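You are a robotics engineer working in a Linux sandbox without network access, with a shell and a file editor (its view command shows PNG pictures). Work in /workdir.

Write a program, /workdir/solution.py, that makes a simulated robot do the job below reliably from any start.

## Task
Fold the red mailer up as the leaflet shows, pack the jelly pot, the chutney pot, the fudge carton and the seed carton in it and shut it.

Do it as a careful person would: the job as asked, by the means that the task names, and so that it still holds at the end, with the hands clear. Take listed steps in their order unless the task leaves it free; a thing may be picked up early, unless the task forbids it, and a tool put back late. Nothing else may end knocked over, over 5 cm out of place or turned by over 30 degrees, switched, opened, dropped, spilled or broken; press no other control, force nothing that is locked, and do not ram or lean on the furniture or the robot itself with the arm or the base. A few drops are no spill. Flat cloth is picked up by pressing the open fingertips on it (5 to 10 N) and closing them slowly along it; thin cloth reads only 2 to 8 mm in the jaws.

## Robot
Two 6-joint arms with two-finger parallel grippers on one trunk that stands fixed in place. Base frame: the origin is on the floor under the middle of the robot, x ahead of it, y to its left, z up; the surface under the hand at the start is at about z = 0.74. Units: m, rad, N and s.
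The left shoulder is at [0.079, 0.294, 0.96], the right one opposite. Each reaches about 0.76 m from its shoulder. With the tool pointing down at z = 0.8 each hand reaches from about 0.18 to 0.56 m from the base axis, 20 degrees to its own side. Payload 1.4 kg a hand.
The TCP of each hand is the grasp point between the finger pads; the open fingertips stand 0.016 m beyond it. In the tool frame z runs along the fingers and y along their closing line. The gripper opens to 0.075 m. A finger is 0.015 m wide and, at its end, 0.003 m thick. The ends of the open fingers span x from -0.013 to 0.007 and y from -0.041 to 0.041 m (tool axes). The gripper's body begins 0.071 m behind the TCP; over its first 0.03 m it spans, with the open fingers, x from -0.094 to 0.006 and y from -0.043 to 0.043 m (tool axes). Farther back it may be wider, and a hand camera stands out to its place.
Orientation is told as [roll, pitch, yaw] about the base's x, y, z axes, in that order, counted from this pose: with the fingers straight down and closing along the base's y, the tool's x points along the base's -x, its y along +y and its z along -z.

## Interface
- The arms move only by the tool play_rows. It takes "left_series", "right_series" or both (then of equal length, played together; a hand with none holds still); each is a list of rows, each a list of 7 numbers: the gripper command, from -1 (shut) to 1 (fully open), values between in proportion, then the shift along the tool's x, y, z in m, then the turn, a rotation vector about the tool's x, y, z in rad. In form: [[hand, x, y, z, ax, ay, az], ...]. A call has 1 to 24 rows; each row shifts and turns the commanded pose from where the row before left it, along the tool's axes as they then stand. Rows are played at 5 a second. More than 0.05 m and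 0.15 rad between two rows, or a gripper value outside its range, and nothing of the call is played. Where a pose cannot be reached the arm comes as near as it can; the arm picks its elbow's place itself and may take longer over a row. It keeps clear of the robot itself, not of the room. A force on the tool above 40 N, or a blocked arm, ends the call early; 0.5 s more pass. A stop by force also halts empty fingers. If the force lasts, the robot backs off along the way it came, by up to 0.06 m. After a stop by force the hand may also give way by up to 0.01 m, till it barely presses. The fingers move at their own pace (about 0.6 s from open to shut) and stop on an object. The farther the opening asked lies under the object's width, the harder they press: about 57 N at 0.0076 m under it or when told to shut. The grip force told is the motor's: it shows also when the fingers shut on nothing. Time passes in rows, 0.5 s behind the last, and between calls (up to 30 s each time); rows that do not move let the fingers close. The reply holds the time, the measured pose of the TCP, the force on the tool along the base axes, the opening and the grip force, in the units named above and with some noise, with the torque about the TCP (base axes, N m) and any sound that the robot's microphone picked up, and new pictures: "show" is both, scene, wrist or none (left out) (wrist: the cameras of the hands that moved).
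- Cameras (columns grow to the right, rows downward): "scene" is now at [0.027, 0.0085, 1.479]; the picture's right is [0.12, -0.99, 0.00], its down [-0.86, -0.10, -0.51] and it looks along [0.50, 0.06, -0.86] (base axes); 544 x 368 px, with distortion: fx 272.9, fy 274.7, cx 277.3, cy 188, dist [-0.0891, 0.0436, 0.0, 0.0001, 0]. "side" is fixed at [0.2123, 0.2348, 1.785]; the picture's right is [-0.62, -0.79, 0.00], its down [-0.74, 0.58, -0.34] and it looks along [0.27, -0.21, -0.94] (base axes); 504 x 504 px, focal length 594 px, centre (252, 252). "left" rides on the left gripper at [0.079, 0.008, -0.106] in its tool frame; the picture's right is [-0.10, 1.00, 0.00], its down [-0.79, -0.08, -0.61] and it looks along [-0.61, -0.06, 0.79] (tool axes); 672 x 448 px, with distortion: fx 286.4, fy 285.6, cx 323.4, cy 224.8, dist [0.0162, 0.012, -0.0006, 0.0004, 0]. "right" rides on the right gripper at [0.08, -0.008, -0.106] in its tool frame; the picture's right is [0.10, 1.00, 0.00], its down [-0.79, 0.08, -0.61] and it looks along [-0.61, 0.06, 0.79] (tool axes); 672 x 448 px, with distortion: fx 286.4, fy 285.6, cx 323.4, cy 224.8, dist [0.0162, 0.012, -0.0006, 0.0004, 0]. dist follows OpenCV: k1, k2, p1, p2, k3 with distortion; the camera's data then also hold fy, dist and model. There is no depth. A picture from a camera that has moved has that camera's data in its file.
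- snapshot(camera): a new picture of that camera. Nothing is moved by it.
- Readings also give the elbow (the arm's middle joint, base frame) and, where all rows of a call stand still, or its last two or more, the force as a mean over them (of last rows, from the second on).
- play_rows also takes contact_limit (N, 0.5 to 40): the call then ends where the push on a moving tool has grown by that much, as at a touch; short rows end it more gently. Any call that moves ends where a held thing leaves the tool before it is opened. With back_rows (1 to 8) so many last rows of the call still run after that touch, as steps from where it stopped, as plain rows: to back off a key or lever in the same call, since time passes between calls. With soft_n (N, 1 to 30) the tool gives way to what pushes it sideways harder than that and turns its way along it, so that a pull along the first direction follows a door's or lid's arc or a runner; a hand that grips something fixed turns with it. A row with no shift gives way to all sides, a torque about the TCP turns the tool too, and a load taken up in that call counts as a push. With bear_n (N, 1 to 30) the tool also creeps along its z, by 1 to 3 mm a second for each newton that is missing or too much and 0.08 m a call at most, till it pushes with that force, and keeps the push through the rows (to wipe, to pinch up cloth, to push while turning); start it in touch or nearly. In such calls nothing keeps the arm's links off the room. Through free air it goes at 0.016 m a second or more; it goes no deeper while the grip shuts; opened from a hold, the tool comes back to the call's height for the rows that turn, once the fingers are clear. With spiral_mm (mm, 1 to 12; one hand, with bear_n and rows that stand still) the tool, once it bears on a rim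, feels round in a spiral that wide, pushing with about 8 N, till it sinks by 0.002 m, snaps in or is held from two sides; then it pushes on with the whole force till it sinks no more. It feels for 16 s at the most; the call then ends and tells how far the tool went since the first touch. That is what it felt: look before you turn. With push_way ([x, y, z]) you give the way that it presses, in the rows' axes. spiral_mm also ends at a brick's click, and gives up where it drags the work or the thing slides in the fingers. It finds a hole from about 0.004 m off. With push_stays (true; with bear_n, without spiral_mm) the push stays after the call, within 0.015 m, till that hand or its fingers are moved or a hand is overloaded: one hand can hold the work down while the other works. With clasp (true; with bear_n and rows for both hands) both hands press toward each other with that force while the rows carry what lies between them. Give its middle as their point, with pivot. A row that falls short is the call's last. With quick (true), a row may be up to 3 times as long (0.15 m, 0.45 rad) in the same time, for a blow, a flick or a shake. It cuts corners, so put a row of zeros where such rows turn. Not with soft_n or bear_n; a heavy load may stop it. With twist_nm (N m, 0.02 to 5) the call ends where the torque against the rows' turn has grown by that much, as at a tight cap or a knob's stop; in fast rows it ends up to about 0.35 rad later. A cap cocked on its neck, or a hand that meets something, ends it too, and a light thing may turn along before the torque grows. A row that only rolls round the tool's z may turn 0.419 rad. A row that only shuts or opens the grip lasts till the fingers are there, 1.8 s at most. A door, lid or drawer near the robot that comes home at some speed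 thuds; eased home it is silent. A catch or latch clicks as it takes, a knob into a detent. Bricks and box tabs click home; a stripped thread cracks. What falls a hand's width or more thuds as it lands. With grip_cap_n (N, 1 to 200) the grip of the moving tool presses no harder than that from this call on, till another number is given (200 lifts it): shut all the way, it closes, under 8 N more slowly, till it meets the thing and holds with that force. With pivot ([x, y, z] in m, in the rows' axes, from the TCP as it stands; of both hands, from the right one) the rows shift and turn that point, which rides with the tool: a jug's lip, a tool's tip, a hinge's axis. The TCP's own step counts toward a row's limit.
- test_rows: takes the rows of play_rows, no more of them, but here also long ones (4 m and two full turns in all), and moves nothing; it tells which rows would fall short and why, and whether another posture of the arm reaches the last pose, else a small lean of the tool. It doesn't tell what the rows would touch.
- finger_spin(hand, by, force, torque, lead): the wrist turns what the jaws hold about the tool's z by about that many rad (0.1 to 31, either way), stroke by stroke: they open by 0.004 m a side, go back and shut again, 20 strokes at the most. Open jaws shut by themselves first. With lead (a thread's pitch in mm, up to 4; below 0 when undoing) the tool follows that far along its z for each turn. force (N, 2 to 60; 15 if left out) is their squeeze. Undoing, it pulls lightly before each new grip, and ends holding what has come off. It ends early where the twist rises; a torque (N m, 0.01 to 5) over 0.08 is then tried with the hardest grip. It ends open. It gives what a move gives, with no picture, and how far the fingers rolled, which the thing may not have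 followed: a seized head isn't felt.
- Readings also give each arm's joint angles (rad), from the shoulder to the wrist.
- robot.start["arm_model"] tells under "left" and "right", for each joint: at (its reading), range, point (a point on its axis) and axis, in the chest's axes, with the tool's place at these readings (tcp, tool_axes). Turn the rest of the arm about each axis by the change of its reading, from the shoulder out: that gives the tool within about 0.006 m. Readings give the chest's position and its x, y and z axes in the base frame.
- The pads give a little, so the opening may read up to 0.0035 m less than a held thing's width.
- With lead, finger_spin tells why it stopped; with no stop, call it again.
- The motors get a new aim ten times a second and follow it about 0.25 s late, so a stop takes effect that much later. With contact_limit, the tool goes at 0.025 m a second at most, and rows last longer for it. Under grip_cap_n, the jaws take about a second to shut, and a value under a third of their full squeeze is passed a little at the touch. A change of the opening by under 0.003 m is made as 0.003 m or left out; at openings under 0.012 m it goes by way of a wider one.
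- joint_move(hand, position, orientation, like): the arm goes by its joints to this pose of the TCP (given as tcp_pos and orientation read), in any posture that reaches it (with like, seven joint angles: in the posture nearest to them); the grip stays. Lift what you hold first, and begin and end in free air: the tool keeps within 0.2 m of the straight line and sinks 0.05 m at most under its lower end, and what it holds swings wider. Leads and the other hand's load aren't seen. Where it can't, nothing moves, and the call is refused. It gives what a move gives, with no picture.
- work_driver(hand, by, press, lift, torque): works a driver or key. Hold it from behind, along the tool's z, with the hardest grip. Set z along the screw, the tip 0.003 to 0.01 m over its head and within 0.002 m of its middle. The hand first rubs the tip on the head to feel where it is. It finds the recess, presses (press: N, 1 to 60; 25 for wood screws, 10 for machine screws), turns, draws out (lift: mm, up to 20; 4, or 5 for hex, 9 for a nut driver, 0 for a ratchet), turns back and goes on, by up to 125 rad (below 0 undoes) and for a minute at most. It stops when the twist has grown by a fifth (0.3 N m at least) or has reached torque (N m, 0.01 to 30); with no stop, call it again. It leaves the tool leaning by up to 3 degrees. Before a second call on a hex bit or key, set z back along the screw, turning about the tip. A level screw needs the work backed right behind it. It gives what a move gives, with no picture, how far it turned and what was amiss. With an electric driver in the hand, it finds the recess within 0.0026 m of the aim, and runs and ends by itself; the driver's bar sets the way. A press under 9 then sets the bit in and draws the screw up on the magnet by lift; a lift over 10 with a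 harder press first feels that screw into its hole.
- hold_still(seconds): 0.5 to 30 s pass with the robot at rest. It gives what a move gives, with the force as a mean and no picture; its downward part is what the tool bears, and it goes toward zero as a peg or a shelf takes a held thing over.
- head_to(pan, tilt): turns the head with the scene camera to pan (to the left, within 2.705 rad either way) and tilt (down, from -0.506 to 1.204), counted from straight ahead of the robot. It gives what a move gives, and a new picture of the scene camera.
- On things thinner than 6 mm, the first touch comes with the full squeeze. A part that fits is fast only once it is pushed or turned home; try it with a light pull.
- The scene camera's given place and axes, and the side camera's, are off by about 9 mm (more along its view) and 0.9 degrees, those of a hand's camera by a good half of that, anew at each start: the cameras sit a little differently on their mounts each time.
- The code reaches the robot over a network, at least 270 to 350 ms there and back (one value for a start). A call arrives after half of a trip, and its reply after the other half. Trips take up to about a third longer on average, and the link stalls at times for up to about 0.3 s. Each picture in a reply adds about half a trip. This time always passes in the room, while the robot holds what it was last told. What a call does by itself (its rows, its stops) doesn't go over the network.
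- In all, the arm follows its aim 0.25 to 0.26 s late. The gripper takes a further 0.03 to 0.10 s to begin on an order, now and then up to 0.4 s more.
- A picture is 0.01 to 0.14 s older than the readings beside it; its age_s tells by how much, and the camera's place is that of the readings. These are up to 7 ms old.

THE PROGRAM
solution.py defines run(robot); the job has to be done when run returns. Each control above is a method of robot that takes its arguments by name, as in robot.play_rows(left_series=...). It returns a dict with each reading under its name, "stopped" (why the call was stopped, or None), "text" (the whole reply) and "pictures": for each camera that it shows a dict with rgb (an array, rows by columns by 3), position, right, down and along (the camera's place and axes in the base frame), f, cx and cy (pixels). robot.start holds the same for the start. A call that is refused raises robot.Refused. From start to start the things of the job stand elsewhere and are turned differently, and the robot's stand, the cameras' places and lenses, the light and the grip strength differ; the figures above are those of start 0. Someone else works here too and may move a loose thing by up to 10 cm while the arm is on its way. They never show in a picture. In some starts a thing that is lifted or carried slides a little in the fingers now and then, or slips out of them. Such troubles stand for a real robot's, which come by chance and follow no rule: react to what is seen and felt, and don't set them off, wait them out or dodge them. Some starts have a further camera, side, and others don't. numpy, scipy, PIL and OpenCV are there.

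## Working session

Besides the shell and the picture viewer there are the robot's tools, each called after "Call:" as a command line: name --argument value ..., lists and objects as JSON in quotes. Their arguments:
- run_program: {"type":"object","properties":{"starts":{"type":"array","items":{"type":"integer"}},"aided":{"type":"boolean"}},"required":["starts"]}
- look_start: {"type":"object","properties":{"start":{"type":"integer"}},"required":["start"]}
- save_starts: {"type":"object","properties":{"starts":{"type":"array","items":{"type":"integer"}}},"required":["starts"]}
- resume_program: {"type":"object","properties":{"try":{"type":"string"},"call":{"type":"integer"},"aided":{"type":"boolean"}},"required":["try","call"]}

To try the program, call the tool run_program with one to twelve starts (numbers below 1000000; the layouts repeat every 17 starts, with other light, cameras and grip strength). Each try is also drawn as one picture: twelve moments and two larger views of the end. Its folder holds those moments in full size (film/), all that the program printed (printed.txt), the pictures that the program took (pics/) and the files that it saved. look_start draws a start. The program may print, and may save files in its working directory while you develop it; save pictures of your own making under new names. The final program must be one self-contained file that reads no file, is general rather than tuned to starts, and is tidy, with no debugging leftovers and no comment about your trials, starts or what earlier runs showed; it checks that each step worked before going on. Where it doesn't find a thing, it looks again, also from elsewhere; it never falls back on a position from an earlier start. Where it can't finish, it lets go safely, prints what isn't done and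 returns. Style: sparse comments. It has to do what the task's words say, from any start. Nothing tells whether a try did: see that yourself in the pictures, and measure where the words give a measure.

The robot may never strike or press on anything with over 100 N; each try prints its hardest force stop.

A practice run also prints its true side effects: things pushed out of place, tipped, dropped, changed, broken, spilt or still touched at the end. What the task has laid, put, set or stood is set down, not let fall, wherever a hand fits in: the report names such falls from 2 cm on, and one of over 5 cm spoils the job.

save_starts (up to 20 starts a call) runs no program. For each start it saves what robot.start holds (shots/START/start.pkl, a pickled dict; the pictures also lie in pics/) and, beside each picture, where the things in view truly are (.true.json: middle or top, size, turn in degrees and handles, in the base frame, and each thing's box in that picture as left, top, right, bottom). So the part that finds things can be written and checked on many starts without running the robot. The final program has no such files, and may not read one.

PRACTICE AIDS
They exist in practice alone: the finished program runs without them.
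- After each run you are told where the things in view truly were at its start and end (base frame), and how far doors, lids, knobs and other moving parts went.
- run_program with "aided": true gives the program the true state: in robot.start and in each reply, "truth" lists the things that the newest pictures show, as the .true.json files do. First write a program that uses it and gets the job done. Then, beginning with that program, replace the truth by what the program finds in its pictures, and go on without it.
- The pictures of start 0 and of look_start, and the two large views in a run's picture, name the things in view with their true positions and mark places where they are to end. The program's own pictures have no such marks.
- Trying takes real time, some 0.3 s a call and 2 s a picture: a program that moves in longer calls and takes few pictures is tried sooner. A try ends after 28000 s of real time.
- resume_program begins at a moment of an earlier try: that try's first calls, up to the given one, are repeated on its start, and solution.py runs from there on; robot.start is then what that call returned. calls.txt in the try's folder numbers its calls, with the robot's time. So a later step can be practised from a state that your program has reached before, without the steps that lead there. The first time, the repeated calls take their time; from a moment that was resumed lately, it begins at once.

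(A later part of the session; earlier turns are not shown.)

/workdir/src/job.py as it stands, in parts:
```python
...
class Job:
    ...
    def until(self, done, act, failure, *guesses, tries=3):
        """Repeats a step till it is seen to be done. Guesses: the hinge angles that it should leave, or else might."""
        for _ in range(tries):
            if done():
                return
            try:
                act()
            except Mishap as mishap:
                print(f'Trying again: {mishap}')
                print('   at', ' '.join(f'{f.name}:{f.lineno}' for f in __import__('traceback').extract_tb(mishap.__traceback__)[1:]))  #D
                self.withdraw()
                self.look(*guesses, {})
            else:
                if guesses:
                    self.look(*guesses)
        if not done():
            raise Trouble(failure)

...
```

Call:
run_program --starts '[0,3,4,5,11,14,16,7]' --aided true

```text
start 0: the program ran to its end; ended at 461 s after 243 calls; force stops 0; side effects: none; picture: runs/063_start0/film.png
truly, at the start (base frame, m): red mailer middle [0.458, 0.014, 0.741], turned 86.0 degrees; jelly pot middle [0.567, 0.356, 0.756], turned -75.0 degrees; red mailer inside top [0.454, 0.014, 0.743], turned 86.0 degrees; chutney pot middle [0.376, 0.307, 0.756], turned 141.0 degrees; fudge carton middle [0.553, -0.221, 0.75], turned -166.0 degrees; seed carton middle [0.343, -0.291, 0.749], turned -130.0 degrees; red mailer right back ear middle [0.381, 0.146, 0.741], turned to 0.0 degrees (shut 90.0, open 0.0); red mailer right lid wing middle [0.291, 0.14, 0.741], turned to 0.0 degrees (shut 90.0, open 0.0); red mailer left lid wing middle [0.274, -0.086, 0.741], turned to 0.0 degrees (shut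 90.0, open 0.0); red mailer left back ear middle [0.361, -0.105, 0.741], turned to 0.0 degrees (shut 90.0, open 0.0); red mailer right wall top middle [0.47, 0.178, 0.741], turned to 0.0 degrees (shut 90.0, open 0.0); red mailer right inner wall middle [0.473, 0.21, 0.741], turned to 0.0 degrees (shut 90.0, open 0.0); red mailer right outer wall middle [0.468, 0.146, 0.741], turned to -0.0 degrees (shut 90.0, open 0.0); red mailer back wall middle [0.37, 0.02, 0.741], turned to -0.0 degrees (shut 90.0, open 0.0); red mailer lid middle [0.284, 0.027, 0.741], turned to -0.0 degrees (shut 90.0, open 0.0); red mailer left wall top middle [0.445, -0.151, 0.741], turned to 0.0 degrees (shut 90.0, open 0.0)
truly, at the end (base frame, m): red mailer middle [0.394, 0.005, 0.773], turned 0.0 degrees; jelly pot middle [0.383, 0.446, 0.756], turned -57.0 degrees; red mailer inside top [0.394, 0.01, 0.772], turned 0.0 degrees; chutney pot middle [0.491, 0.451, 0.756], turned 160.0 degrees; fudge carton middle [0.49, -0.472, 0.75], turned 159.0 degrees; seed carton middle [0.391, -0.446, 0.749], turned 157.0 degrees; red mailer tuck flap middle [0.395, 0.253, 0.759], turned to 1.2 degrees (shut 90.0, open 0.0); red mailer left lid wing middle [0.282, 0.172, 0.749], turned to 0.1 degrees (shut 90.0, open 0.0)
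truly, parts that move: red mailer right back ear turns from 90 (shut) to 0 (open) degrees: 0 at the start, 0 to 0.4 on the way, 0.3 at the end; red mailer right lid wing turns from 90 (shut) to 0 (open) degrees: 0 at the start, 0 to 0.3 on the way, 0.3 at the end; red mailer left lid wing turns from 90 (shut) to 0 (open) degrees: 0 at the start, 0 to 0.3 on the way, 0.1 at the end; red mailer left back ear turns from 90 (shut) to 0 (open) degrees: 0 at the start, 0 to 0.3 on the way, 0.3 at the end; red mailer right wall top turns from 90 (shut) to 0 (open) degrees: 0 at the start, 0 to 0.2 on the way, 0.1 at the end; red mailer right inner wall turns from 90 (shut) to 0 (open) degrees: 0 at the start, 0 to 0 on the way, 0 at the end; red mailer right outer wall turns from 90 (shut) to 0 (open) degrees: -0 at the start, -0 to 0.8 on the way, 0 at the end; red mailer back wall turns from 90 (shut) to 0 (open) degrees: -0 at the start, -0 to 70.8 on the way, 31.4 at the end
cal@1 room@58 drag@127 ends@151 FAILED #243 Trouble('the fold "back" does not stay') | again [221, 229, 236] wrong [229] t 461 real 443 front=88 back=31 lid=8 fearR=-13 fearL=-13

start 3: the program ran to its end; ended at 1096 s after 571 calls; force stops 1, the hardest at 40 N; side effects: gift mailer right back ear is still touched; picture: runs/063_start3/film.png
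truly, at the start (base frame, m): red mailer middle [0.35, -0.067, 0.741], turned 8.0 degrees; jelly pot middle [0.228, 0.238, 0.756], turned -139.0 degrees; red mailer inside top [0.35, -0.063, 0.743], turned 8.0 degrees; chutney pot middle [0.332, 0.264, 0.756], turned 80.0 degrees; fudge carton middle [0.351, -0.333, 0.75], turned -131.0 degrees; seed carton middle [0.438, -0.341, 0.749], turned -140.0 degrees; red mailer front wall middle [0.363, -0.154, 0.741], turned to 0.0 degrees (shut 90.0, open 0.0); red mailer lid middle [0.325, 0.106, 0.741], turned to -0.0 degrees (shut 90.0, open 0.0); red mailer back wall middle [0.338, 0.02, 0.741], turned to -0.0 degrees (shut 90.0, open 0.0); red mailer tuck flap middle [0.314, 0.188, 0.741], turned to -0.0 degrees (shut 90.0, open 0.0); red mailer left lid wing middle [0.213, 0.091, 0.741], turned to 0.0 degrees (shut 90.0, open 0.0); red mailer left front ear middle [0.238, -0.17, 0.741], turned to -0.0 degrees (shut 90.0, open 0.0); red mailer right lid wing middle [0.438, 0.123, 0.741], turned to 0.0 degrees (shut 90.0, open 0.0); red mailer left back ear middle [0.213, 0.001, 0.741], turned to 0.0 degrees (shut 90.0, open 0.0); red mailer right front ear middle [0.487, -0.135, 0.741], turned to -0.0 degrees (shut 90.0, open 0.0); red mailer right back ear middle [0.463, 0.037, 0.741], turned to 0.0 degrees (shut 90.0, open 0.0)
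truly, at the end (base frame, m): red mailer middle [0.38, -0.083, 0.742], turned -56.0 degrees; jelly pot middle [0.306, 0.495, 0.756], turned -94.0 degrees; red mailer inside top [0.383, -0.08, 0.744], turned -56.0 degrees; chutney pot middle [0.408, 0.447, 0.756], turned 111.0 degrees; fudge carton middle [0.328, -0.52, 0.75], turned 140.0 degrees; seed carton middle [0.4, -0.447, 0.749], turned 155.0 degrees; red mailer right back ear middle [0.464, -0.146, 0.77], turned to 90.2 degrees (shut 90.0, open 0.0); red mailer right front ear middle [0.406, -0.183, 0.77], turned to 94.7 degrees (shut 90.0, open 0.0); red mailer right outer wall middle [0.454, -0.192, 0.742], turned to 0.7 degrees (shut 90.0, open 0.0); red mailer left lid wing middle [0.36, 0.04, 0.859], turned to 0.2 degrees (shut 90.0, open 0.0); red mailer right wall top middle [0.472, -0.219, 0.742], turned to 0.9 degrees (shut 90.0, open 0.0); red mailer left inner wall middle [0.28, 0.064, 0.8], turned to 3.9 degrees (shut 90.0, open 0.0); red mailer left wall top middle [0.293, 0.044, 0.779], turned to 3.7 degrees (shut 90.0, open 0.0); red mailer left front ear middle [0.296, -0.022, 0.772], turned to 95.5 degrees (shut 90.0, open 0.0); red mailer right lid wing middle [0.488, -0.147, 0.858], turned to 0.1 degrees (shut 90.0, open 0.0); red mailer left back ear middle [0.35, 0.02, 0.771], turned to 86.4 degrees (shut 90.0, open 0.0)
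truly, parts that move: red mailer front wall turns from 90 (shut) to 0 (open) degrees: 0 at the start, 0 to 145.5 on the way, 86.8 at the end; red mailer lid turns from 90 (shut) to 0 (open) degrees: -0 at the start, -0 to 24.4 on the way, 9.3 at the end; red mailer back wall turns from 90 (shut) to 0 (open) degrees: -0 at the start, -0.1 to 138.5 on the way, 88.2 at the end; red mailer tuck flap turns from 90 (shut) to 0 (open) degrees: -0 at the start, -0.1 to 5.2 on the way, -0.1 at the end; red mailer left lid wing turns from 90 (shut) to 0 (open) degrees: 0 at the start, -2.4 to 0.3 on the way, 0.2 at the end; red mailer left front ear turns from 90 (shut) to 0 (open) degrees: -0 at the start, -25.7 to 166.1 on the way, 95.5 at the end; red mailer right lid wing turns from 90 (shut) to 0 (open) degrees: 0 at the start, 0 to 0.2 on the way, 0.1 at the end; red mailer left back ear turns from 90 (shut) to 0 (open) degrees: 0 at the start, -6 to 147.1 on the way, 86.4 at the end
cal@1 room@58 drag@145 ends@168 turn@320 earsR@338 earsL@400 sideL@462 FAILED #571 Trouble('a side wall does not lock') | again [84, 231, 269, 475, 525, 542] wrong [245, 277, 281, 522, 536, 571] t 1094 real 1122 front=87 back=88 lid=9 fearR=95 bearR=90 fearL=96 bearL=86 outerL=35 topL=4 innerL=4

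start 4: the program ran to its end; ended at 961 s after 502 calls; force stops 0; side effects: none; picture: runs/063_start4/film.png
truly, at the start (base frame, m): red mailer middle [0.489, 0.062, 0.741], turned -40.0 degrees; jelly pot middle [0.388, 0.514, 0.756], turned -126.0 degrees; red mailer inside top [0.492, 0.065, 0.743], turned -40.0 degrees; chutney pot middle [0.501, 0.368, 0.756], turned -58.0 degrees; fudge carton middle [0.686, -0.193, 0.75], turned 161.0 degrees; seed carton middle [0.458, -0.266, 0.749], turned 65.0 degrees; red mailer left inner wall middle [0.338, 0.188, 0.741], turned to 0.0 degrees (shut 90.0, open 0.0); red mailer left wall top middle [0.363, 0.168, 0.741], turned to 0.0 degrees (shut 90.0, open 0.0); red mailer left outer wall middle [0.388, 0.147, 0.741], turned to -0.0 degrees (shut 90.0, open 0.0); red mailer left front ear middle [0.337, 0.076, 0.741], turned to -0.0 degrees (shut 90.0, open 0.0); red mailer left back ear middle [0.448, 0.209, 0.741], turned to 0.0 degrees (shut 90.0, open 0.0); red mailer front wall middle [0.432, -0.006, 0.741], turned to 0.0 degrees (shut 90.0, open 0.0); red mailer left lid wing middle [0.515, 0.269, 0.741], turned to 0.0 degrees (shut 90.0, open 0.0); red mailer back wall middle [0.546, 0.129, 0.741], turned to -0.0 degrees (shut 90.0, open 0.0); red mailer right front ear middle [0.53, -0.086, 0.741], turned to -0.0 degrees (shut 90.0, open 0.0); red mailer lid middle [0.601, 0.195, 0.741], turned to -0.0 degrees (shut 90.0, open 0.0)
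truly, at the end (base frame, m): red mailer middle [0.371, -0.064, 0.741], turned -57.0 degrees; jelly pot middle [0.388, 0.514, 0.756], turned -126.0 degrees; red mailer inside top [0.375, -0.062, 0.743], turned -57.0 degrees; chutney pot middle [0.464, 0.447, 0.756], turned -46.0 degrees; fudge carton middle [0.494, -0.446, 0.75], turned 161.0 degrees; seed carton middle [0.395, -0.448, 0.749], turned -23.0 degrees
truly, parts that move: red mailer left inner wall turns from 90 (shut) to 0 (open) degrees: 0 at the start, -5.6 to 24.9 on the way, 7.7 at the end; red mailer left wall top turns from 90 (shut) to 0 (open) degrees: 0 at the start, -3.7 to 24.2 on the way, 7.1 at the end; red mailer left outer wall turns from 90 (shut) to 0 (open) degrees: -0 at the start, -0.6 to 74.5 on the way, 33.1 at the end; red mailer left front ear turns from 90 (shut) to 0 (open) degrees: -0 at the start, -29.9 to 166.5 on the way, 94.2 at the end; red mailer left back ear turns from 90 (shut) to 0 (open) degrees: 0 at the start, -4.7 to 148.3 on the way, 87.1 at the end; red mailer front wall turns from 90 (shut) to 0 (open) degrees: 0 at the start, 0 to 147.4 on the way, 88.4 at the end; red mailer left lid wing turns from 90 (shut) to 0 (open) degrees: 0 at the start, -1.9 to 0.3 on the way, -1.4 at the end; red mailer back wall turns from 90 (shut) to 0 (open) degrees: -0 at the start, -0 to 137.7 on the way, 80.2 at the end
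cal@1 room@58 drag@113 ends@143 turn@265 earsR@282 earsL@343 sideL@404 FAILED #502 Trouble('a side wall does not lock') | again [211, 448, 494] wrong [211, 220, 224, 445, 459] t 960 real 1073 front=88 back=80 fearR=92 bearR=88 fearL=94 bearL=87 outerL=33 topL=7 innerL=8

start 5: the program ran to its end; ended at 969 s after 515 calls; force stops 0; side effects: none; picture: runs/063_start5/film.png
truly, at the start (base frame, m): red mailer middle [0.462, -0.146, 0.741], turned -68.0 degrees; jelly pot middle [0.492, 0.144, 0.756], turned 25.0 degrees; red mailer inside top [0.466, -0.144, 0.743], turned -68.0 degrees; chutney pot middle [0.449, 0.257, 0.756], turned 133.0 degrees; fudge carton middle [0.631, -0.511, 0.75], turned 178.0 degrees; seed carton middle [0.49, -0.484, 0.749], turned 171.0 degrees; red mailer right front ear middle [0.43, -0.295, 0.741], turned to -0.0 degrees (shut 90.0, open 0.0); red mailer left inner wall middle [0.388, 0.037, 0.741], turned to 0.0 degrees (shut 90.0, open 0.0); red mailer right inner wall middle [0.537, -0.328, 0.741], turned to 0.0 degrees (shut 90.0, open 0.0)
truly, at the end (base frame, m): red mailer middle [0.367, -0.089, 0.741], turned -44.0 degrees; jelly pot middle [0.5, 0.465, 0.756], turned 65.0 degrees; red mailer inside top [0.37, -0.087, 0.743], turned -44.0 degrees; chutney pot middle [0.395, 0.44, 0.756], turned 163.0 degrees; fudge carton middle [0.631, -0.511, 0.75], turned 178.0 degrees; seed carton middle [0.49, -0.484, 0.749], turned 171.0 degrees; red mailer right front ear middle [0.414, -0.181, 0.768], turned to 95.1 degrees (shut 90.0, open 0.0)
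truly, parts that move: red mailer right front ear turns from 90 (shut) to 0 (open) degrees: -0 at the start, -65.2 to 161.9 on the way, 95.1 at the end; red mailer left inner wall turns from 90 (shut) to 0 (open) degrees: 0 at the start, -4 to 13.5 on the way, 3.8 at the end; red mailer right inner wall turns from 90 (shut) to 0 (open) degrees: 0 at the start, 0 to 0.6 on the way, 0.5 at the end; red mailer right wall top turns from 90 (shut) to 0 (open) degrees: 0 at the start, 0 to 0.9 on the way, 0.7 at the end; red mailer right outer wall turns from 90 (shut) to 0 (open) degrees: -0 at the start, -0 to 3.2 on the way, 0.7 at the end; red mailer front wall turns from 90 (shut) to 0 (open) degrees: 0 at the start, -0.1 to 157 on the way, 92.2 at the end; red mailer left wall top turns from 90 (shut) to 0 (open) degrees: 0 at the start, -2.1 to 79.6 on the way, 42.1 at the end; red mailer left outer wall turns from 90 (shut) to 0 (open) degrees: -0 at the start, -0.1 to 72.8 on the way, 36.8 at the end
cal@1 room@58 drag@94 ends@124 turn@259 earsR@278 earsL@339 sideL@402 FAILED #515 Trouble('a side wall does not lock') | again [197, 206, 454, 471, 490, 508] wrong [197, 206, 446, 454, 464] t 968 real 1083 front=92 back=82 lid=4 fearR=95 bearR=88 fearL=97 bearL=88 outerL=37 topL=42 innerL=4

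start 11: the program ran to its end; ended at 466 s after 255 calls; force stops 1, the hardest at 40 N; side effects: gift fudge was dropped, not set down; picture: runs/063_start11/film.png
truly, at the start (base frame, m): red mailer middle [0.336, 0.114, 0.741], turned -88.0 degrees; jelly pot middle [0.248, 0.305, 0.756], turned -34.0 degrees; red mailer inside top [0.34, 0.114, 0.743], turned -88.0 degrees; chutney pot middle [0.571, 0.255, 0.756], turned -123.0 degrees; fudge carton middle [0.343, -0.198, 0.75], turned 40.0 degrees; seed carton middle [0.302, -0.301, 0.749], turned -172.0 degrees; red mailer right front ear middle [0.254, -0.015, 0.741], turned to -0.0 degrees (shut 90.0, open 0.0); red mailer left outer wall middle [0.331, 0.247, 0.741], turned to -0.0 degrees (shut 90.0, open 0.0); red mailer left wall top middle [0.33, 0.279, 0.741], turned to 0.0 degrees (shut 90.0, open 0.0); red mailer left inner wall middle [0.328, 0.311, 0.741], turned to 0.0 degrees (shut 90.0, open 0.0); red mailer left back ear middle [0.418, 0.244, 0.741], turned to 0.0 degrees (shut 90.0, open 0.0); red mailer right wall top middle [0.342, -0.05, 0.741], turned to 0.0 degrees (shut 90.0, open 0.0); red mailer right outer wall middle [0.341, -0.018, 0.741], turned to -0.0 degrees (shut 90.0, open 0.0); red mailer right inner wall middle [0.344, -0.082, 0.741], turned to 0.0 degrees (shut 90.0, open 0.0); red mailer left front ear middle [0.244, 0.237, 0.741], turned to -0.0 degrees (shut 90.0, open 0.0); red mailer back wall middle [0.424, 0.118, 0.741], turned to -0.0 degrees (shut 90.0, open 0.0)
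truly, at the end (base frame, m): red mailer middle [0.39, 0.001, 0.774], turned 0.0 degrees; jelly pot middle [0.318, 0.474, 0.756], turned -1.0 degrees; red mailer inside top [0.39, 0.006, 0.773], turned 0.0 degrees; chutney pot middle [0.447, 0.476, 0.756], turned -94.0 degrees; fudge carton middle [0.34, -0.424, 0.75], turned 40.0 degrees; seed carton middle [0.396, -0.449, 0.749], turned 157.0 degrees; red mailer tuck flap middle [0.393, 0.248, 0.759], turned to 1.2 degrees (shut 90.0, open 0.0); red mailer left lid wing middle [0.279, 0.168, 0.748], turned to 0.3 degrees (shut 90.0, open 0.0)
truly, parts that move: red mailer right front ear turns from 90 (shut) to 0 (open) degrees: -0 at the start, -30.4 to 0.1 on the way, -14.5 at the end; red mailer left outer wall turns from 90 (shut) to 0 (open) degrees: -0 at the start, -0 to 0.9 on the way, 0 at the end; red mailer left wall top turns from 90 (shut) to 0 (open) degrees: 0 at the start, 0 to 0 on the way, 0 at the end; red mailer left inner wall turns from 90 (shut) to 0 (open) degrees: 0 at the start, 0 to 0 on the way, -0 at the end; red mailer left back ear turns from 90 (shut) to 0 (open) degrees: 0 at the start, 0 to 0.3 on the way, 0.3 at the end; red mailer right wall top turns from 90 (shut) to 0 (open) degrees: 0 at the start, 0 to 0.1 on the way, 0 at the end; red mailer right outer wall turns from 90 (shut) to 0 (open) degrees: -0 at the start, -0 to 0.7 on the way, 0.1 at the end; red mailer right inner wall turns from 90 (shut) to 0 (open) degrees: 0 at the start, 0 to 0.1 on the way, 0 at the end
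cal@1 room@58 drag@137 ends@161 FAILED #255 Trouble('the fold "back" does not stay') | again [121, 232, 241, 248] wrong [232, 241] t 465 real 473 front=88 back=32 lid=8 fearR=-14 fearL=-14

start 14: the program ran to its end; ended at 401 s after 226 calls; force stops 0; side effects: none; picture: runs/063_start14/film.png
truly, at the start (base frame, m): red mailer middle [0.342, 0.012, 0.741], turned -85.0 degrees; jelly pot middle [0.488, 0.517, 0.756], turned -53.0 degrees; red mailer inside top [0.346, 0.012, 0.743], turned -85.0 degrees; chutney pot middle [0.26, 0.367, 0.756], turned 62.0 degrees; fudge carton middle [0.232, -0.222, 0.75], turned 9.0 degrees; seed carton middle [0.521, -0.237, 0.749], turned 57.0 degrees; red mailer left inner wall middle [0.325, 0.208, 0.741], turned to 0.0 degrees (shut 90.0, open 0.0); red mailer left wall top middle [0.327, 0.176, 0.741], turned to 0.0 degrees (shut 90.0, open 0.0); red mailer left outer wall middle [0.33, 0.144, 0.741], turned to -0.0 degrees (shut 90.0, open 0.0); red mailer left front ear middle [0.244, 0.13, 0.741], turned to -0.0 degrees (shut 90.0, open 0.0); red mailer left back ear middle [0.417, 0.145, 0.741], turned to 0.0 degrees (shut 90.0, open 0.0); red mailer right inner wall middle [0.359, -0.184, 0.741], turned to 0.0 degrees (shut 90.0, open 0.0); red mailer left lid wing middle [0.507, 0.14, 0.741], turned to 0.0 degrees (shut 90.0, open 0.0); red mailer front wall middle [0.254, 0.004, 0.741], turned to 0.0 degrees (shut 90.0, open 0.0); red mailer right wall top middle [0.356, -0.153, 0.741], turned to 0.0 degrees (shut 90.0, open 0.0); red mailer back wall middle [0.43, 0.019, 0.741], turned to -0.0 degrees (shut 90.0, open 0.0)
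truly, at the end (base frame, m): red mailer middle [0.397, 0.011, 0.773], turned 0.0 degrees; jelly pot middle [0.488, 0.517, 0.756], turned -53.0 degrees; red mailer inside top [0.397, 0.015, 0.773], turned 0.0 degrees; chutney pot middle [0.322, 0.452, 0.756], turned 75.0 degrees; fudge carton middle [0.306, -0.47, 0.75], turned -35.0 degrees; seed carton middle [0.406, -0.441, 0.749], turned -23.0 degrees; red mailer tuck flap middle [0.397, 0.258, 0.759], turned to 1.2 degrees (shut 90.0, open 0.0); red mailer left lid wing middle [0.284, 0.177, 0.748], turned to 0.0 degrees (shut 90.0, open 0.0); dolly peg middle [0.281, -0.916, 0.748], turned -92.0 degrees
truly, parts that move: red mailer left inner wall turns from 90 (shut) to 0 (open) degrees: 0 at the start, 0 to 0 on the way, -0 at the end; red mailer left wall top turns from 90 (shut) to 0 (open) degrees: 0 at the start, 0 to 0 on the way, -0 at the end; red mailer left outer wall turns from 90 (shut) to 0 (open) degrees: -0 at the start, -0 to 0.9 on the way, 0.1 at the end; red mailer left front ear turns from 90 (shut) to 0 (open) degrees: -0 at the start, -36.4 to 0.1 on the way, -17.9 at the end; red mailer left back ear turns from 90 (shut) to 0 (open) degrees: 0 at the start, 0 to 0.3 on the way, 0.2 at the end; red mailer right inner wall turns from 90 (shut) to 0 (open) degrees: 0 at the start, 0 to 0 on the way, -0 at the end; red mailer left lid wing turns from 90 (shut) to 0 (open) degrees: 0 at the start, 0 to 0.2 on the way, 0 at the end; red mailer front wall turns from 90 (shut) to 0 (open) degrees: 0 at the start, 0 to 148.9 on the way, 88.6 at the end
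cal@1 room@58 drag@114 ends@133 FAILED #226 Trouble('the fold "back" does not stay') | again [204, 212, 219] wrong [212] t 401 real 396 front=89 back=32 lid=8 fearR=-18 fearL=-18

start 16: the program ran to its end; ended at 961 s after 543 calls; force stops 0; side effects: none; picture: runs/063_start16/film.png
truly, at the start (base frame, m): red mailer middle [0.3, -0.002, 0.741], turned -103.0 degrees; jelly pot middle [0.243, 0.371, 0.756], turned -172.0 degrees; red mailer inside top [0.304, -0.003, 0.743], turned -103.0 degrees; chutney pot middle [0.375, 0.451, 0.756], turned -66.0 degrees; fudge carton middle [0.273, -0.36, 0.75], turned 88.0 degrees; seed carton middle [0.381, -0.274, 0.749], turned 69.0 degrees; red mailer right outer wall middle [0.271, -0.131, 0.741], turned to -0.0 degrees (shut 90.0, open 0.0); red mailer right back ear middle [0.357, -0.144, 0.741], turned to 0.0 degrees (shut 90.0, open 0.0); red mailer right wall top middle [0.263, -0.163, 0.741], turned to 0.0 degrees (shut 90.0, open 0.0); red mailer back wall middle [0.386, -0.021, 0.741], turned to -0.0 degrees (shut 90.0, open 0.0); red mailer right inner wall middle [0.256, -0.194, 0.741], turned to 0.0 degrees (shut 90.0, open 0.0); red mailer right front ear middle [0.187, -0.106, 0.741], turned to -0.0 degrees (shut 90.0, open 0.0); red mailer right lid wing middle [0.446, -0.151, 0.741], turned to 0.0 degrees (shut 90.0, open 0.0); red mailer left outer wall middle [0.329, 0.127, 0.741], turned to -0.0 degrees (shut 90.0, open 0.0); red mailer left wall top middle [0.336, 0.159, 0.741], turned to 0.0 degrees (shut 90.0, open 0.0); red mailer left front ear middle [0.243, 0.14, 0.741], turned to -0.0 degrees (shut 90.0, open 0.0)
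truly, at the end (base frame, m): red mailer middle [0.49, -0.013, 0.741], turned -65.0 degrees; jelly pot middle [0.298, 0.499, 0.756], turned -122.0 degrees; red mailer inside top [0.493, -0.011, 0.743], turned -65.0 degrees; chutney pot middle [0.375, 0.451, 0.756], turned -66.0 degrees; fudge carton middle [0.397, -0.445, 0.75], turned 157.0 degrees; seed carton middle [0.501, -0.447, 0.749], turned -19.0 degrees; dolly peg middle [0.281, -0.916, 0.748], turned -92.0 degrees
truly, parts that move: red mailer right outer wall turns from 90 (shut) to 0 (open) degrees: -0 at the start, -0 to 90 on the way, 89.6 at the end; red mailer right back ear turns from 90 (shut) to 0 (open) degrees: 0 at the start, -6.6 to 149.7 on the way, 89.5 at the end; red mailer right wall top turns from 90 (shut) to 0 (open) degrees: 0 at the start, 0 to 98.3 on the way, 80.8 at the end; red mailer back wall turns from 90 (shut) to 0 (open) degrees: -0 at the start, -0 to 138.9 on the way, 89.4 at the end; red mailer right inner wall turns from 90 (shut) to 0 (open) degrees: 0 at the start, 0 to 109 on the way, 98.4 at the end; red mailer right front ear turns from 90 (shut) to 0 (open) degrees: -0 at the start, -28.7 to 166.5 on the way, 89.5 at the end; red mailer right lid wing turns from 90 (shut) to 0 (open) degrees: 0 at the start, -0.5 to 0.2 on the way, -0.5 at the end; red mailer left outer wall turns from 90 (shut) to 0 (open) degrees: -0 at the start, -0 to 90.4 on the way, 89.6 at the end
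cal@1 room@58 drag@109 ends@129 turn@255 earsR@274 earsL@334 sideL@397 sideR@455 pack@509 FAILED #543 Trouble('the lid does not lean back') | again [202] wrong [202] t 961 real 1021 front=90 back=89 lid=8 fearR=90 bearR=90 outerR=90 topR=81 innerR=98 fearL=90 bearL=90 outerL=90 topL=82 innerL=97

start 7: the program ran to its end; ended at 1005 s after 529 calls; force stops 0; side effects: none; picture: runs/063_start7/film.png
truly, at the start (base frame, m): red mailer middle [0.453, 0.082, 0.741], turned -34.0 degrees; jelly pot middle [0.418, 0.341, 0.756], turned 16.0 degrees; red mailer inside top [0.455, 0.086, 0.743], turned -34.0 degrees; chutney pot middle [0.311, 0.334, 0.756], turned 78.0 degrees; fudge carton middle [0.571, -0.339, 0.75], turned 98.0 degrees; seed carton middle [0.513, -0.135, 0.749], turned -3.0 degrees; red mailer left inner wall middle [0.291, 0.193, 0.741], turned to 0.0 degrees (shut 90.0, open 0.0); red mailer left wall top middle [0.317, 0.175, 0.741], turned to 0.0 degrees (shut 90.0, open 0.0); red mailer left back ear middle [0.398, 0.225, 0.741], turned to 0.0 degrees (shut 90.0, open 0.0); red mailer left outer wall middle [0.344, 0.157, 0.741], turned to -0.0 degrees (shut 90.0, open 0.0); red mailer left lid wing middle [0.458, 0.291, 0.741], turned to 0.0 degrees (shut 90.0, open 0.0); red mailer left front ear middle [0.3, 0.082, 0.741], turned to -0.0 degrees (shut 90.0, open 0.0); red mailer back wall middle [0.503, 0.155, 0.741], turned to -0.0 degrees (shut 90.0, open 0.0); red mailer lid middle [0.551, 0.226, 0.741], turned to -0.0 degrees (shut 90.0, open 0.0); red mailer front wall middle [0.404, 0.01, 0.741], turned to 0.0 degrees (shut 90.0, open 0.0); red mailer tuck flap middle [0.598, 0.295, 0.741], turned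 to -0.0 degrees (shut 90.0, open 0.0)
truly, at the end (base frame, m): red mailer middle [0.369, -0.072, 0.741], turned -58.0 degrees; jelly pot middle [0.396, 0.444, 0.756], turned 33.0 degrees; red mailer inside top [0.373, -0.07, 0.743], turned -58.0 degrees; chutney pot middle [0.353, 0.543, 0.756], turned 109.0 degrees; fudge carton middle [0.393, -0.452, 0.75], turned 155.0 degrees; seed carton middle [0.497, -0.478, 0.749], turned -23.0 degrees; red mailer right front ear middle [0.392, -0.172, 0.77], turned to 96.3 degrees (shut 90.0, open 0.0); red mailer right inner wall middle [0.474, -0.238, 0.743], turned to 0.7 degrees (shut 90.0, open 0.0)
truly, parts that move: red mailer left inner wall turns from 90 (shut) to 0 (open) degrees: 0 at the start, -1.7 to 21.9 on the way, 7.2 at the end; red mailer left wall top turns from 90 (shut) to 0 (open) degrees: 0 at the start, 0 to 23 on the way, 7.6 at the end; red mailer left back ear turns from 90 (shut) to 0 (open) degrees: 0 at the start, -5.6 to 149.5 on the way, 87.6 at the end; red mailer left outer wall turns from 90 (shut) to 0 (open) degrees: -0 at the start, -0 to 70.9 on the way, 37.6 at the end; red mailer left lid wing turns from 90 (shut) to 0 (open) degrees: 0 at the start, -2.3 to 1.6 on the way, -2.3 at the end; red mailer left front ear turns from 90 (shut) to 0 (open) degrees: -0 at the start, -27.9 to 167.7 on the way, 95.1 at the end; red mailer back wall turns from 90 (shut) to 0 (open) degrees: -0 at the start, -0.1 to 138.2 on the way, 80.7 at the end; red mailer lid turns from 90 (shut) to 0 (open) degrees: -0 at the start, -0 to 24.1 on the way, 1.2 at the end
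cal@1 room@58 drag@128 ends@152 turn@278 earsR@296 earsL@359 sideL@423 FAILED #529 Trouble('a side wall does not lock') | again [225, 437, 489, 521] wrong [234, 238, 486, 500] t 1004 real 1094 front=88 back=81 fearR=96 bearR=87 fearL=95 bearL=88 outerL=38 topL=8 innerL=7 wingL=-2
```

Call:
resume_program --try "044_start9" --call 226 --aided true

```text
start 9: the program ran to its end; ended at 552 s after 30 calls; force stops 0; side effects: none; picture: runs/064_start9/film.png
truly, at the start (base frame, m): red mailer middle [0.377, -0.114, 0.741], turned -80.0 degrees; jelly pot middle [0.328, 0.328, 0.756], turned -15.0 degrees; red mailer inside top [0.381, -0.114, 0.743], turned -80.0 degrees; chutney pot middle [0.538, 0.393, 0.756], turned 62.0 degrees; fudge carton middle [0.326, -0.467, 0.75], turned 87.0 degrees; seed carton middle [0.398, -0.538, 0.749], turned -38.0 degrees; red mailer left front ear middle [0.27, -0.005, 0.741], turned to -0.0 degrees (shut 90.0, open 0.0); red mailer left wall top middle [0.349, 0.048, 0.741], turned to 0.0 degrees (shut 90.0, open 0.0); red mailer left inner wall middle [0.343, 0.079, 0.741], turned to 0.0 degrees (shut 90.0, open 0.0); red mailer left outer wall middle [0.354, 0.016, 0.741], turned to -0.0 degrees (shut 90.0, open 0.0); red mailer front wall middle [0.291, -0.13, 0.741], turned to 0.0 degrees (shut 90.0, open 0.0); red mailer left back ear middle [0.441, 0.025, 0.741], turned to 0.0 degrees (shut 90.0, open 0.0); red mailer right front ear middle [0.314, -0.253, 0.741], turned to -0.0 degrees (shut 90.0, open 0.0); red mailer right outer wall middle [0.4, -0.245, 0.741], turned to -0.0 degrees (shut 90.0, open 0.0); red mailer right wall top middle [0.406, -0.277, 0.741], turned to 0.0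 degrees (shut 90.0, open 0.0); red mailer right inner wall middle [0.412, -0.308, 0.741], turned to 0.0 degrees (shut 90.0, open 0.0)
truly, at the end (base frame, m): red mailer middle [0.432, -0.02, 0.741], turned -70.0 degrees; jelly pot middle [0.328, 0.328, 0.756], turned -15.0 degrees; red mailer inside top [0.435, -0.019, 0.743], turned -70.0 degrees; chutney pot middle [0.538, 0.393, 0.756], turned 62.0 degrees; fudge carton middle [0.326, -0.467, 0.75], turned 87.0 degrees; seed carton middle [0.398, -0.538, 0.749], turned -38.0 degrees
truly, parts that move: red mailer left front ear turns from 90 (shut) to 0 (open) degrees: -0 at the start, -1.2 to 152.7 on the way, 89.5 at the end; red mailer left wall top turns from 90 (shut) to 0 (open) degrees: 0 at the start, 0 to 99.6 on the way, 81.1 at the end; red mailer left inner wall turns from 90 (shut) to 0 (open) degrees: 0 at the start, 0 to 109.9 on the way, 98.2 at the end; red mailer left outer wall turns from 90 (shut) to 0 (open) degrees: -0 at the start, -0 to 90.4 on the way, 89.6 at the end; red mailer front wall turns from 90 (shut) to 0 (open) degrees: 0 at the start, 0 to 134.8 on the way, 89.4 at the end; red mailer left back ear turns from 90 (shut) to 0 (open) degrees: 0 at the start, -9.2 to 149.9 on the way, 89.5 at the end; red mailer right front ear turns from 90 (shut) to 0 (open) degrees: -0 at the start, -1.2 to 150.9 on the way, 89.5 at the end; red mailer right outer wall turns from 90 (shut) to 0 (open) degrees: -0 at the start, -0 to 90.4 on the way, 89.5 at the end
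pack@227 FAILED #256 Trouble('the lid does not lean back') | again [] wrong [] t 551 real 66 front=89 back=89 lid=8 fearR=90 bearR=90 outerR=90 topR=92 innerR=87 fearL=90 bearL=90 outerL=90 topL=81 innerL=98
```

```bash
cd /workdir; ls -ld --time-style=full-iso runs/06[34]*
```

```text
drwxr-xr-x 4 agent agent 4096 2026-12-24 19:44:08.324265869 +0000 runs/063_start0
drwxr-xr-x 4 agent agent 4096 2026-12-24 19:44:01.288265572 +0000 runs/063_start11
drwxr-xr-x 4 agent agent 4096 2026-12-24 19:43:16.644263689 +0000 runs/063_start14
drwxr-xr-x 4 agent agent 4096 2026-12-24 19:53:49.760290393 +0000 runs/063_start16
drwxr-xr-x 4 agent agent 4096 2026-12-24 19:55:47.384295354 +0000 runs/063_start3
drwxr-xr-x 4 agent agent 4096 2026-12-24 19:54:04.784291027 +0000 runs/063_start4
drwxr-xr-x 4 agent agent 4096 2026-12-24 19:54:15.756291490 +0000 runs/063_start5
drwxr-xr-x 4 agent agent 4096 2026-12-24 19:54:27.956292004 +0000 runs/063_start7
drwxr-xr-x 4 agent agent 4096 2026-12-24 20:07:28.392324922 +0000 runs/064_start9
```

```bash
cd /workdir; ./lg 063_start0 ends | tail -42; grep -h -A1 "Trying" runs/063_start*/log.txt | cut -c1-170 | paste - - | sed 's/Trying again: //; s/\t */ /' | sort | uniq -c
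```

```text
 look#183 d[0 -0] y-0.0 sh0.64 0s 
#187 tipped l[0 203 45] F[-0.2 0.2 0.1] g0 r[-24 -150 11] F[-0.1 -0.4 0.3] g0 | M[0 11 35] y0 t34 | back=33 lid=9
 look#192 d[0 -0] y-0.2 sh0.58 1s 
 look#196 d[-2 -1] y-0.3 sh0.69 0s 
#200 press l[-24 7 0] F[-0.3 0.9 -14.9] g0 |  front=30 back=32
 look#203 d[-1 -1] y-0.1 sh0.55 0s front=30-13 
#205 front 35 [-22 -98 25] r[-23 -96 24] F[-0 1.6 3.8] g0 |  front=36
#206 front 52 [-22 -90 36] r[-23 -90 32] F[-1 2.1 4 ] g0 |  front=46
#207 front 69 [-22 -79 43] r[-23 -81 39] F[-0 4.2 3.1] g0 |  front=60
#208 front 86 [-22 -67 47] r[-23 -68 45] F[-0.1 4.1 2.3] g0 |  front=79
#209 front 103 [-22 -53 48] r[-21 -54 46] F[-0.5 4.1 0.5] g0 |  front=98
#210 front 121 [-22 -40 44] r[-19 -40 44] F[-0.7 3.3 -0.4] g0 |  front=114
#211 front 138 [-22 -29 36] r[-19 -30 38] F[-1.1 3.1 -2.3] g0 |  front=130
#212 front 152 [-22 -21 28] r[-19 -26 33] F[-0.6 5.9 -5.6] g0 |  front=138 fearR=-5 fearL=-5
#213 front 152 [-22 -21 28] r[-19 -24 30] F[-0.9 8 -9.4] g0 |  front=142 fearR=-14 fearL=-14
#214 front 152 [-22 -21 28] r[-19 -22 29] F[-0.9 8.4 -9.7] g0 |  front=144 fearR=-20 fearL=-20
#215 held r[-20 -21 28] F[-1.1 7 -8.8] g0 |  front=146 fearR=-28 fearL=-28
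 look#221 d[-1 -1] y-0.2 sh0.79 0s 
Trying again: the right hand finds no free way
 at raise_back_wall:1495 press:1372 approach:1046 travel:985
 look#229 d[-3 -1] y1.0 sh0.32 3s base=32-31 WRONG
Trying again: the right hand finds no free way
 at raise_back_wall:1495 press:1372 approach:1046 travel:985
 look#236 d[1 -0] y0.0 sh0.66 0s 
Trying again: the right hand finds no free way
 at raise_back_wall:1495 press:1372 approach:1046 travel:985
 look#243 d[0 -1] y-0.0 sh0.71 0s 
Traceback (most recent call last):
 File "solution.py", line 2022, in stages
 f()
 ~^^
 File "solution.py", line 1523, in end_walls
 self.fold('back', 43, self.raise_back_wall, dict(back=50))
 ~~~~~~~~~^^^^^^^^^^^^^^^^^^^^^^^^^^^^^^^^^^^^^^^^^^^^^^^^^
 File "solution.py", line 1408, in fold
 self.until(lambda: self.box.ang[name] > least, act, f'the fold "{name}" does not stay', expected)
 ~~~~~~~~~~^^^^^^^^^^^^^^^^^^^^^^^^^^^^^^^^^^^^^^^^^^^^^^^^^^^^^^^^^^^^^^^^^^^^^^^^^^^^^^^^^^^^^^^
 File "solution.py", line 1032, in until
 raise Trouble(failure)
<run_path>.Trouble: the fold "back" does not stay

cal@1 room@58 drag@127 ends@151 FAILED #243 Trouble('the fold "back" does not stay') | again [221, 229, 236] wrong [229] t 461 real 443 front=88 back=31 lid=8 fearR=-13 fearL=-13
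      1    at <lambda>:1254 park:1239 take:1176 move:779 play:761 --
      1    at <lambda>:1254 park:1240 carry:1209 move:779 play:761 --
      7    at raise_back_wall:1495 press:1372 approach:1046 travel:985 --
      1    at roll:1745 raise_side:1657 travel:985 --
      1    at roll:1745 raise_side_again:1683 travel:985 
      4    at roll:1745 raise_side_again:1683 travel:985 --
      1 -- stopped in row 2 (right hand): the force on the tool passed its limit at 40 N (the readings are from after the stop)
      1 -- stopped in row 3 (right hand): the held thing left the tool
      6 -- the left hand finds no free way
      7 -- the right hand finds no free way
      1 out of reach at roll:1745 raise_side_again:1683 travel:987 move:779 play:761
      1 stopped in row 1 (left hand): the force on the tool passed its limit at 40 N (the readings are from after the stop) at front_wall:1483 bend:1402 push_flap:1395 move:779 play:761
      1 the left hand finds no free way at raise_back_wall:1495 press:1372 approach:1046 travel:985
      1 the left hand finds no free way at roll:1745 raise_side:1657 travel:985
      3 the left hand finds no free way at roll:1745 raise_side_again:1683 travel:985
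      7 the right hand finds no free way at raise_back_wall:1495 press:1372 approach:1046 travel:985
      1 the side flap has not come up at roll:1747
```

```bash
cd /workdir; sed -n '/def front_wall/,/def end_walls/p' src_v2b/fold.py; ./lg 063_start16 ends turn | tail -32
```

```text
    def front_wall(self):
        a, (f, b, near) = self.arms, self.crosswise()
        turn, u = (leaning(-V, 55), near), .022 * near[0]
        if self.box.ang['front'] < 30:
            self.see_saw()
        else:
            self.travel(f, self.at_flap(f, 'front', (u, -.14), 20, *turn))
        self.hold(b, vec(u, .003, CARD), leaning(V, 25) - .15 * near, near, high=.06)
        self.look(base=0, front=max(30, self.box.ang['front']))
        a.move(f, self.at_flap(f, 'front', (u, -.103), 18, *turn), step=.012)
        self.bend(f, 'front', (u, -.103), 5.3, [(x, *turn) for x in (35, 52, 69, 86, 103, 123, 145)], 15)
        a.move(f, self.at_flap(f, 'front', (u, -.15), 40, *turn))
        self.release(b, .09)
        self.look(front=84)
        say(self, 'front')  #D

    def back_wall(self):
        a, (f, b, near) = self.arms, self.crosswise()

        def stages(*angles):
            return [(x, leaning(V, np.clip(125 - .8 * x, 15, 55)), near) for x in angles]

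        def under(r, angle):
            return self.at_flap(b, 'back', (0, .059 + r), *stages(angle)[0])

        def block(v, z, force=0):
            return self.finger(f, near * .022 + vec(0, v, z), leaning(-V, 55), near, -UP * force)

        if self.box.ang['back'] < 43:
            self.travel(b, under(.25, 22))
            a.move(b, under(.13, 30))
            self.look(base=0)
            self.hold(f, vec(0, .01, CARD), leaning(-V, 25) - .15 * near, near, high=.06)
            self.look(base=0)
            self.bend(b, 'back', (0, .149), 2.4, stages(45, 62, 78, 92, 104), 3)
            self.release(f, .08)
            self.look(back=50)
        else:
            self.travel(b, under(.11, self.box.ang['back'] - 20))
        self.travel(f, block(-.095, .02))
        a.move(f, block(-.066, .01))
        a.settle(f)
        a.move(f, block(-.066, .002), block(-.066, .002, 6), step=.008)
        say(self, 'block')  #D
        self.bend(b, 'back', (0, .117), 3.8, stages(55, 72, 89, 106, 126, 148), 20)
        a.play({b: [under(.11, 50)], f: [block(-.07, .012), block(-.12, .04)]})
        self.look(back=84, lid=8)
        say(self, 'back')  #D

    def end_walls(self):
#191 front 121 [22 -40 42] l[22 -42 43] F[-0.7 5.2 -1.4] g0 | M[-1 -1 1] y1 t0 | front=115
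#192 front 138 [22 -29 35] l[22 -30 34] F[-0.6 3.9 -2.3] g0 | M[-1 -1 1] y1 t0 | front=134
#193 front 152 [22 -22 26] l[22 -27 31] F[-1.4 7.7 -5.7] g0 | M[-1 0 1] y1 t0 | front=139 fearR=-8 fearL=-8
#194 front 152 [22 -22 26] l[22 -25 28] F[-1.2 9.8 -9.7] g0 | M[-1 0 1] y1 t0 | front=143 fearR=-18 fearL=-18
#195 front 152 [22 -22 26] l[22 -24 27] F[-1.3 10.4 -10.1] g0 | M[-1 0 1] y1 t0 | front=145 fearR=-23 fearL=-23
#196 held l[22 -23 25] F[-1.3 9.1 -9 ] g0 | M[-1 0 1] y1 t0 | front=147 fearR=-29 fearL=-29
 look#202 d[2 -1] y-0.2 sh0.77 0s fearL=-14+28 fearR=-14+15 WRONG
Trying again: the left hand finds no free way
 at raise_back_wall:1495 press:1372 approach:1046 travel:985
 look#210 d[2 0] y-0.4 sh0.57 0s 
 look#214 d[2 -0] y-0.2 sh0.64 0s 
#218 press l[1 5 2] F[0.1 0.8 -13.6] g0 | M[-2 0 1] | front=83 fearR=-14 fearL=-14
 look#220 d[2 -3] y0.3 sh0.57 0s 
#222 under r[-1 107 90] F[0.9 0.2 0.1] g0 | M[-2 3 1] | back=59 lid=13
#223 back 78 [0 89 86] r[2 87 87] F[1 0.1 1.5] g0 | M[-2 3 1] | back=70
#224 back 92 [0 68 91] r[0 67 92] F[0.6 -0.6 0.5] g0 | M[-2 3 1] | back=83
#225 back 104 [0 49 91] r[-2 48 92] F[0.1 -1.3 -0.2] g0 | M[-2 3 1] | back=95
#226 back 104 [0 49 91] r[-2 48 92] F[0.3 -1.1 -0.3] g0 | M[-2 3 1] | 
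#227 held r[-2 48 92] F[0.3 -1 -0.1] g0 | M[-2 3 1] | 
 look#233 d[2 -1] y-0.3 sh0.61 0s 
 look#238 d[2 -1] y-0.2 sh0.72 0s 
#241 block l[20 -67 0] F[-0 0 -5.3] g0 r[2 153 53] F[0.6 1.6 1.1] g0 | M[-2 1 1] | back=49 lid=10
#242 back 55 [0 97 46] r[1 96 48] F[0.1 0.2 -0 ] g0 | M[-1 -5 1] y1 t0 | back=51
#243 back 72 [0 83 55] r[0 79 57] F[0.9 0.4 0.5] g0 | M[-2 -5 3] y1 t1 | back=66
#244 back 89 [0 66 59] r[0 62 61] F[0.5 -0.6 -0 ] g0 | M[-2 -5 3] y1 t1 | back=83
#245 back 106 [0 49 59] r[0 49 59] F[-0 -1.5 -1 ] g0 | M[-2 -5 1] y1 t0 | back=98
#246 back 126 [0 30 52] r[1 31 53] F[-0.2 -1.5 -2.8] g0 | M[-2 -5 1] y1 t0 | back=116
#247 back 148 [0 13 37] r[1 15 41] F[-0.4 -1.1 -4.9] g0 | M[-2 -5 1] y1 t0 | back=136
#248 back 148 [0 13 37] r[1 14 40] F[-0.6 -1.4 -5.8] g0 | M[-2 -5 1] y1 t0 | back=137 bearR=-3 bearL=-3
#249 held r[1 13 39] F[-0.6 -1.1 -5.1] g0 | M[-2 -5 1] y1 t0 | back=139 bearR=-7 bearL=-7
 look#254 d[0 -2] y0.1 sh0.73 0s 
== turn@255
```

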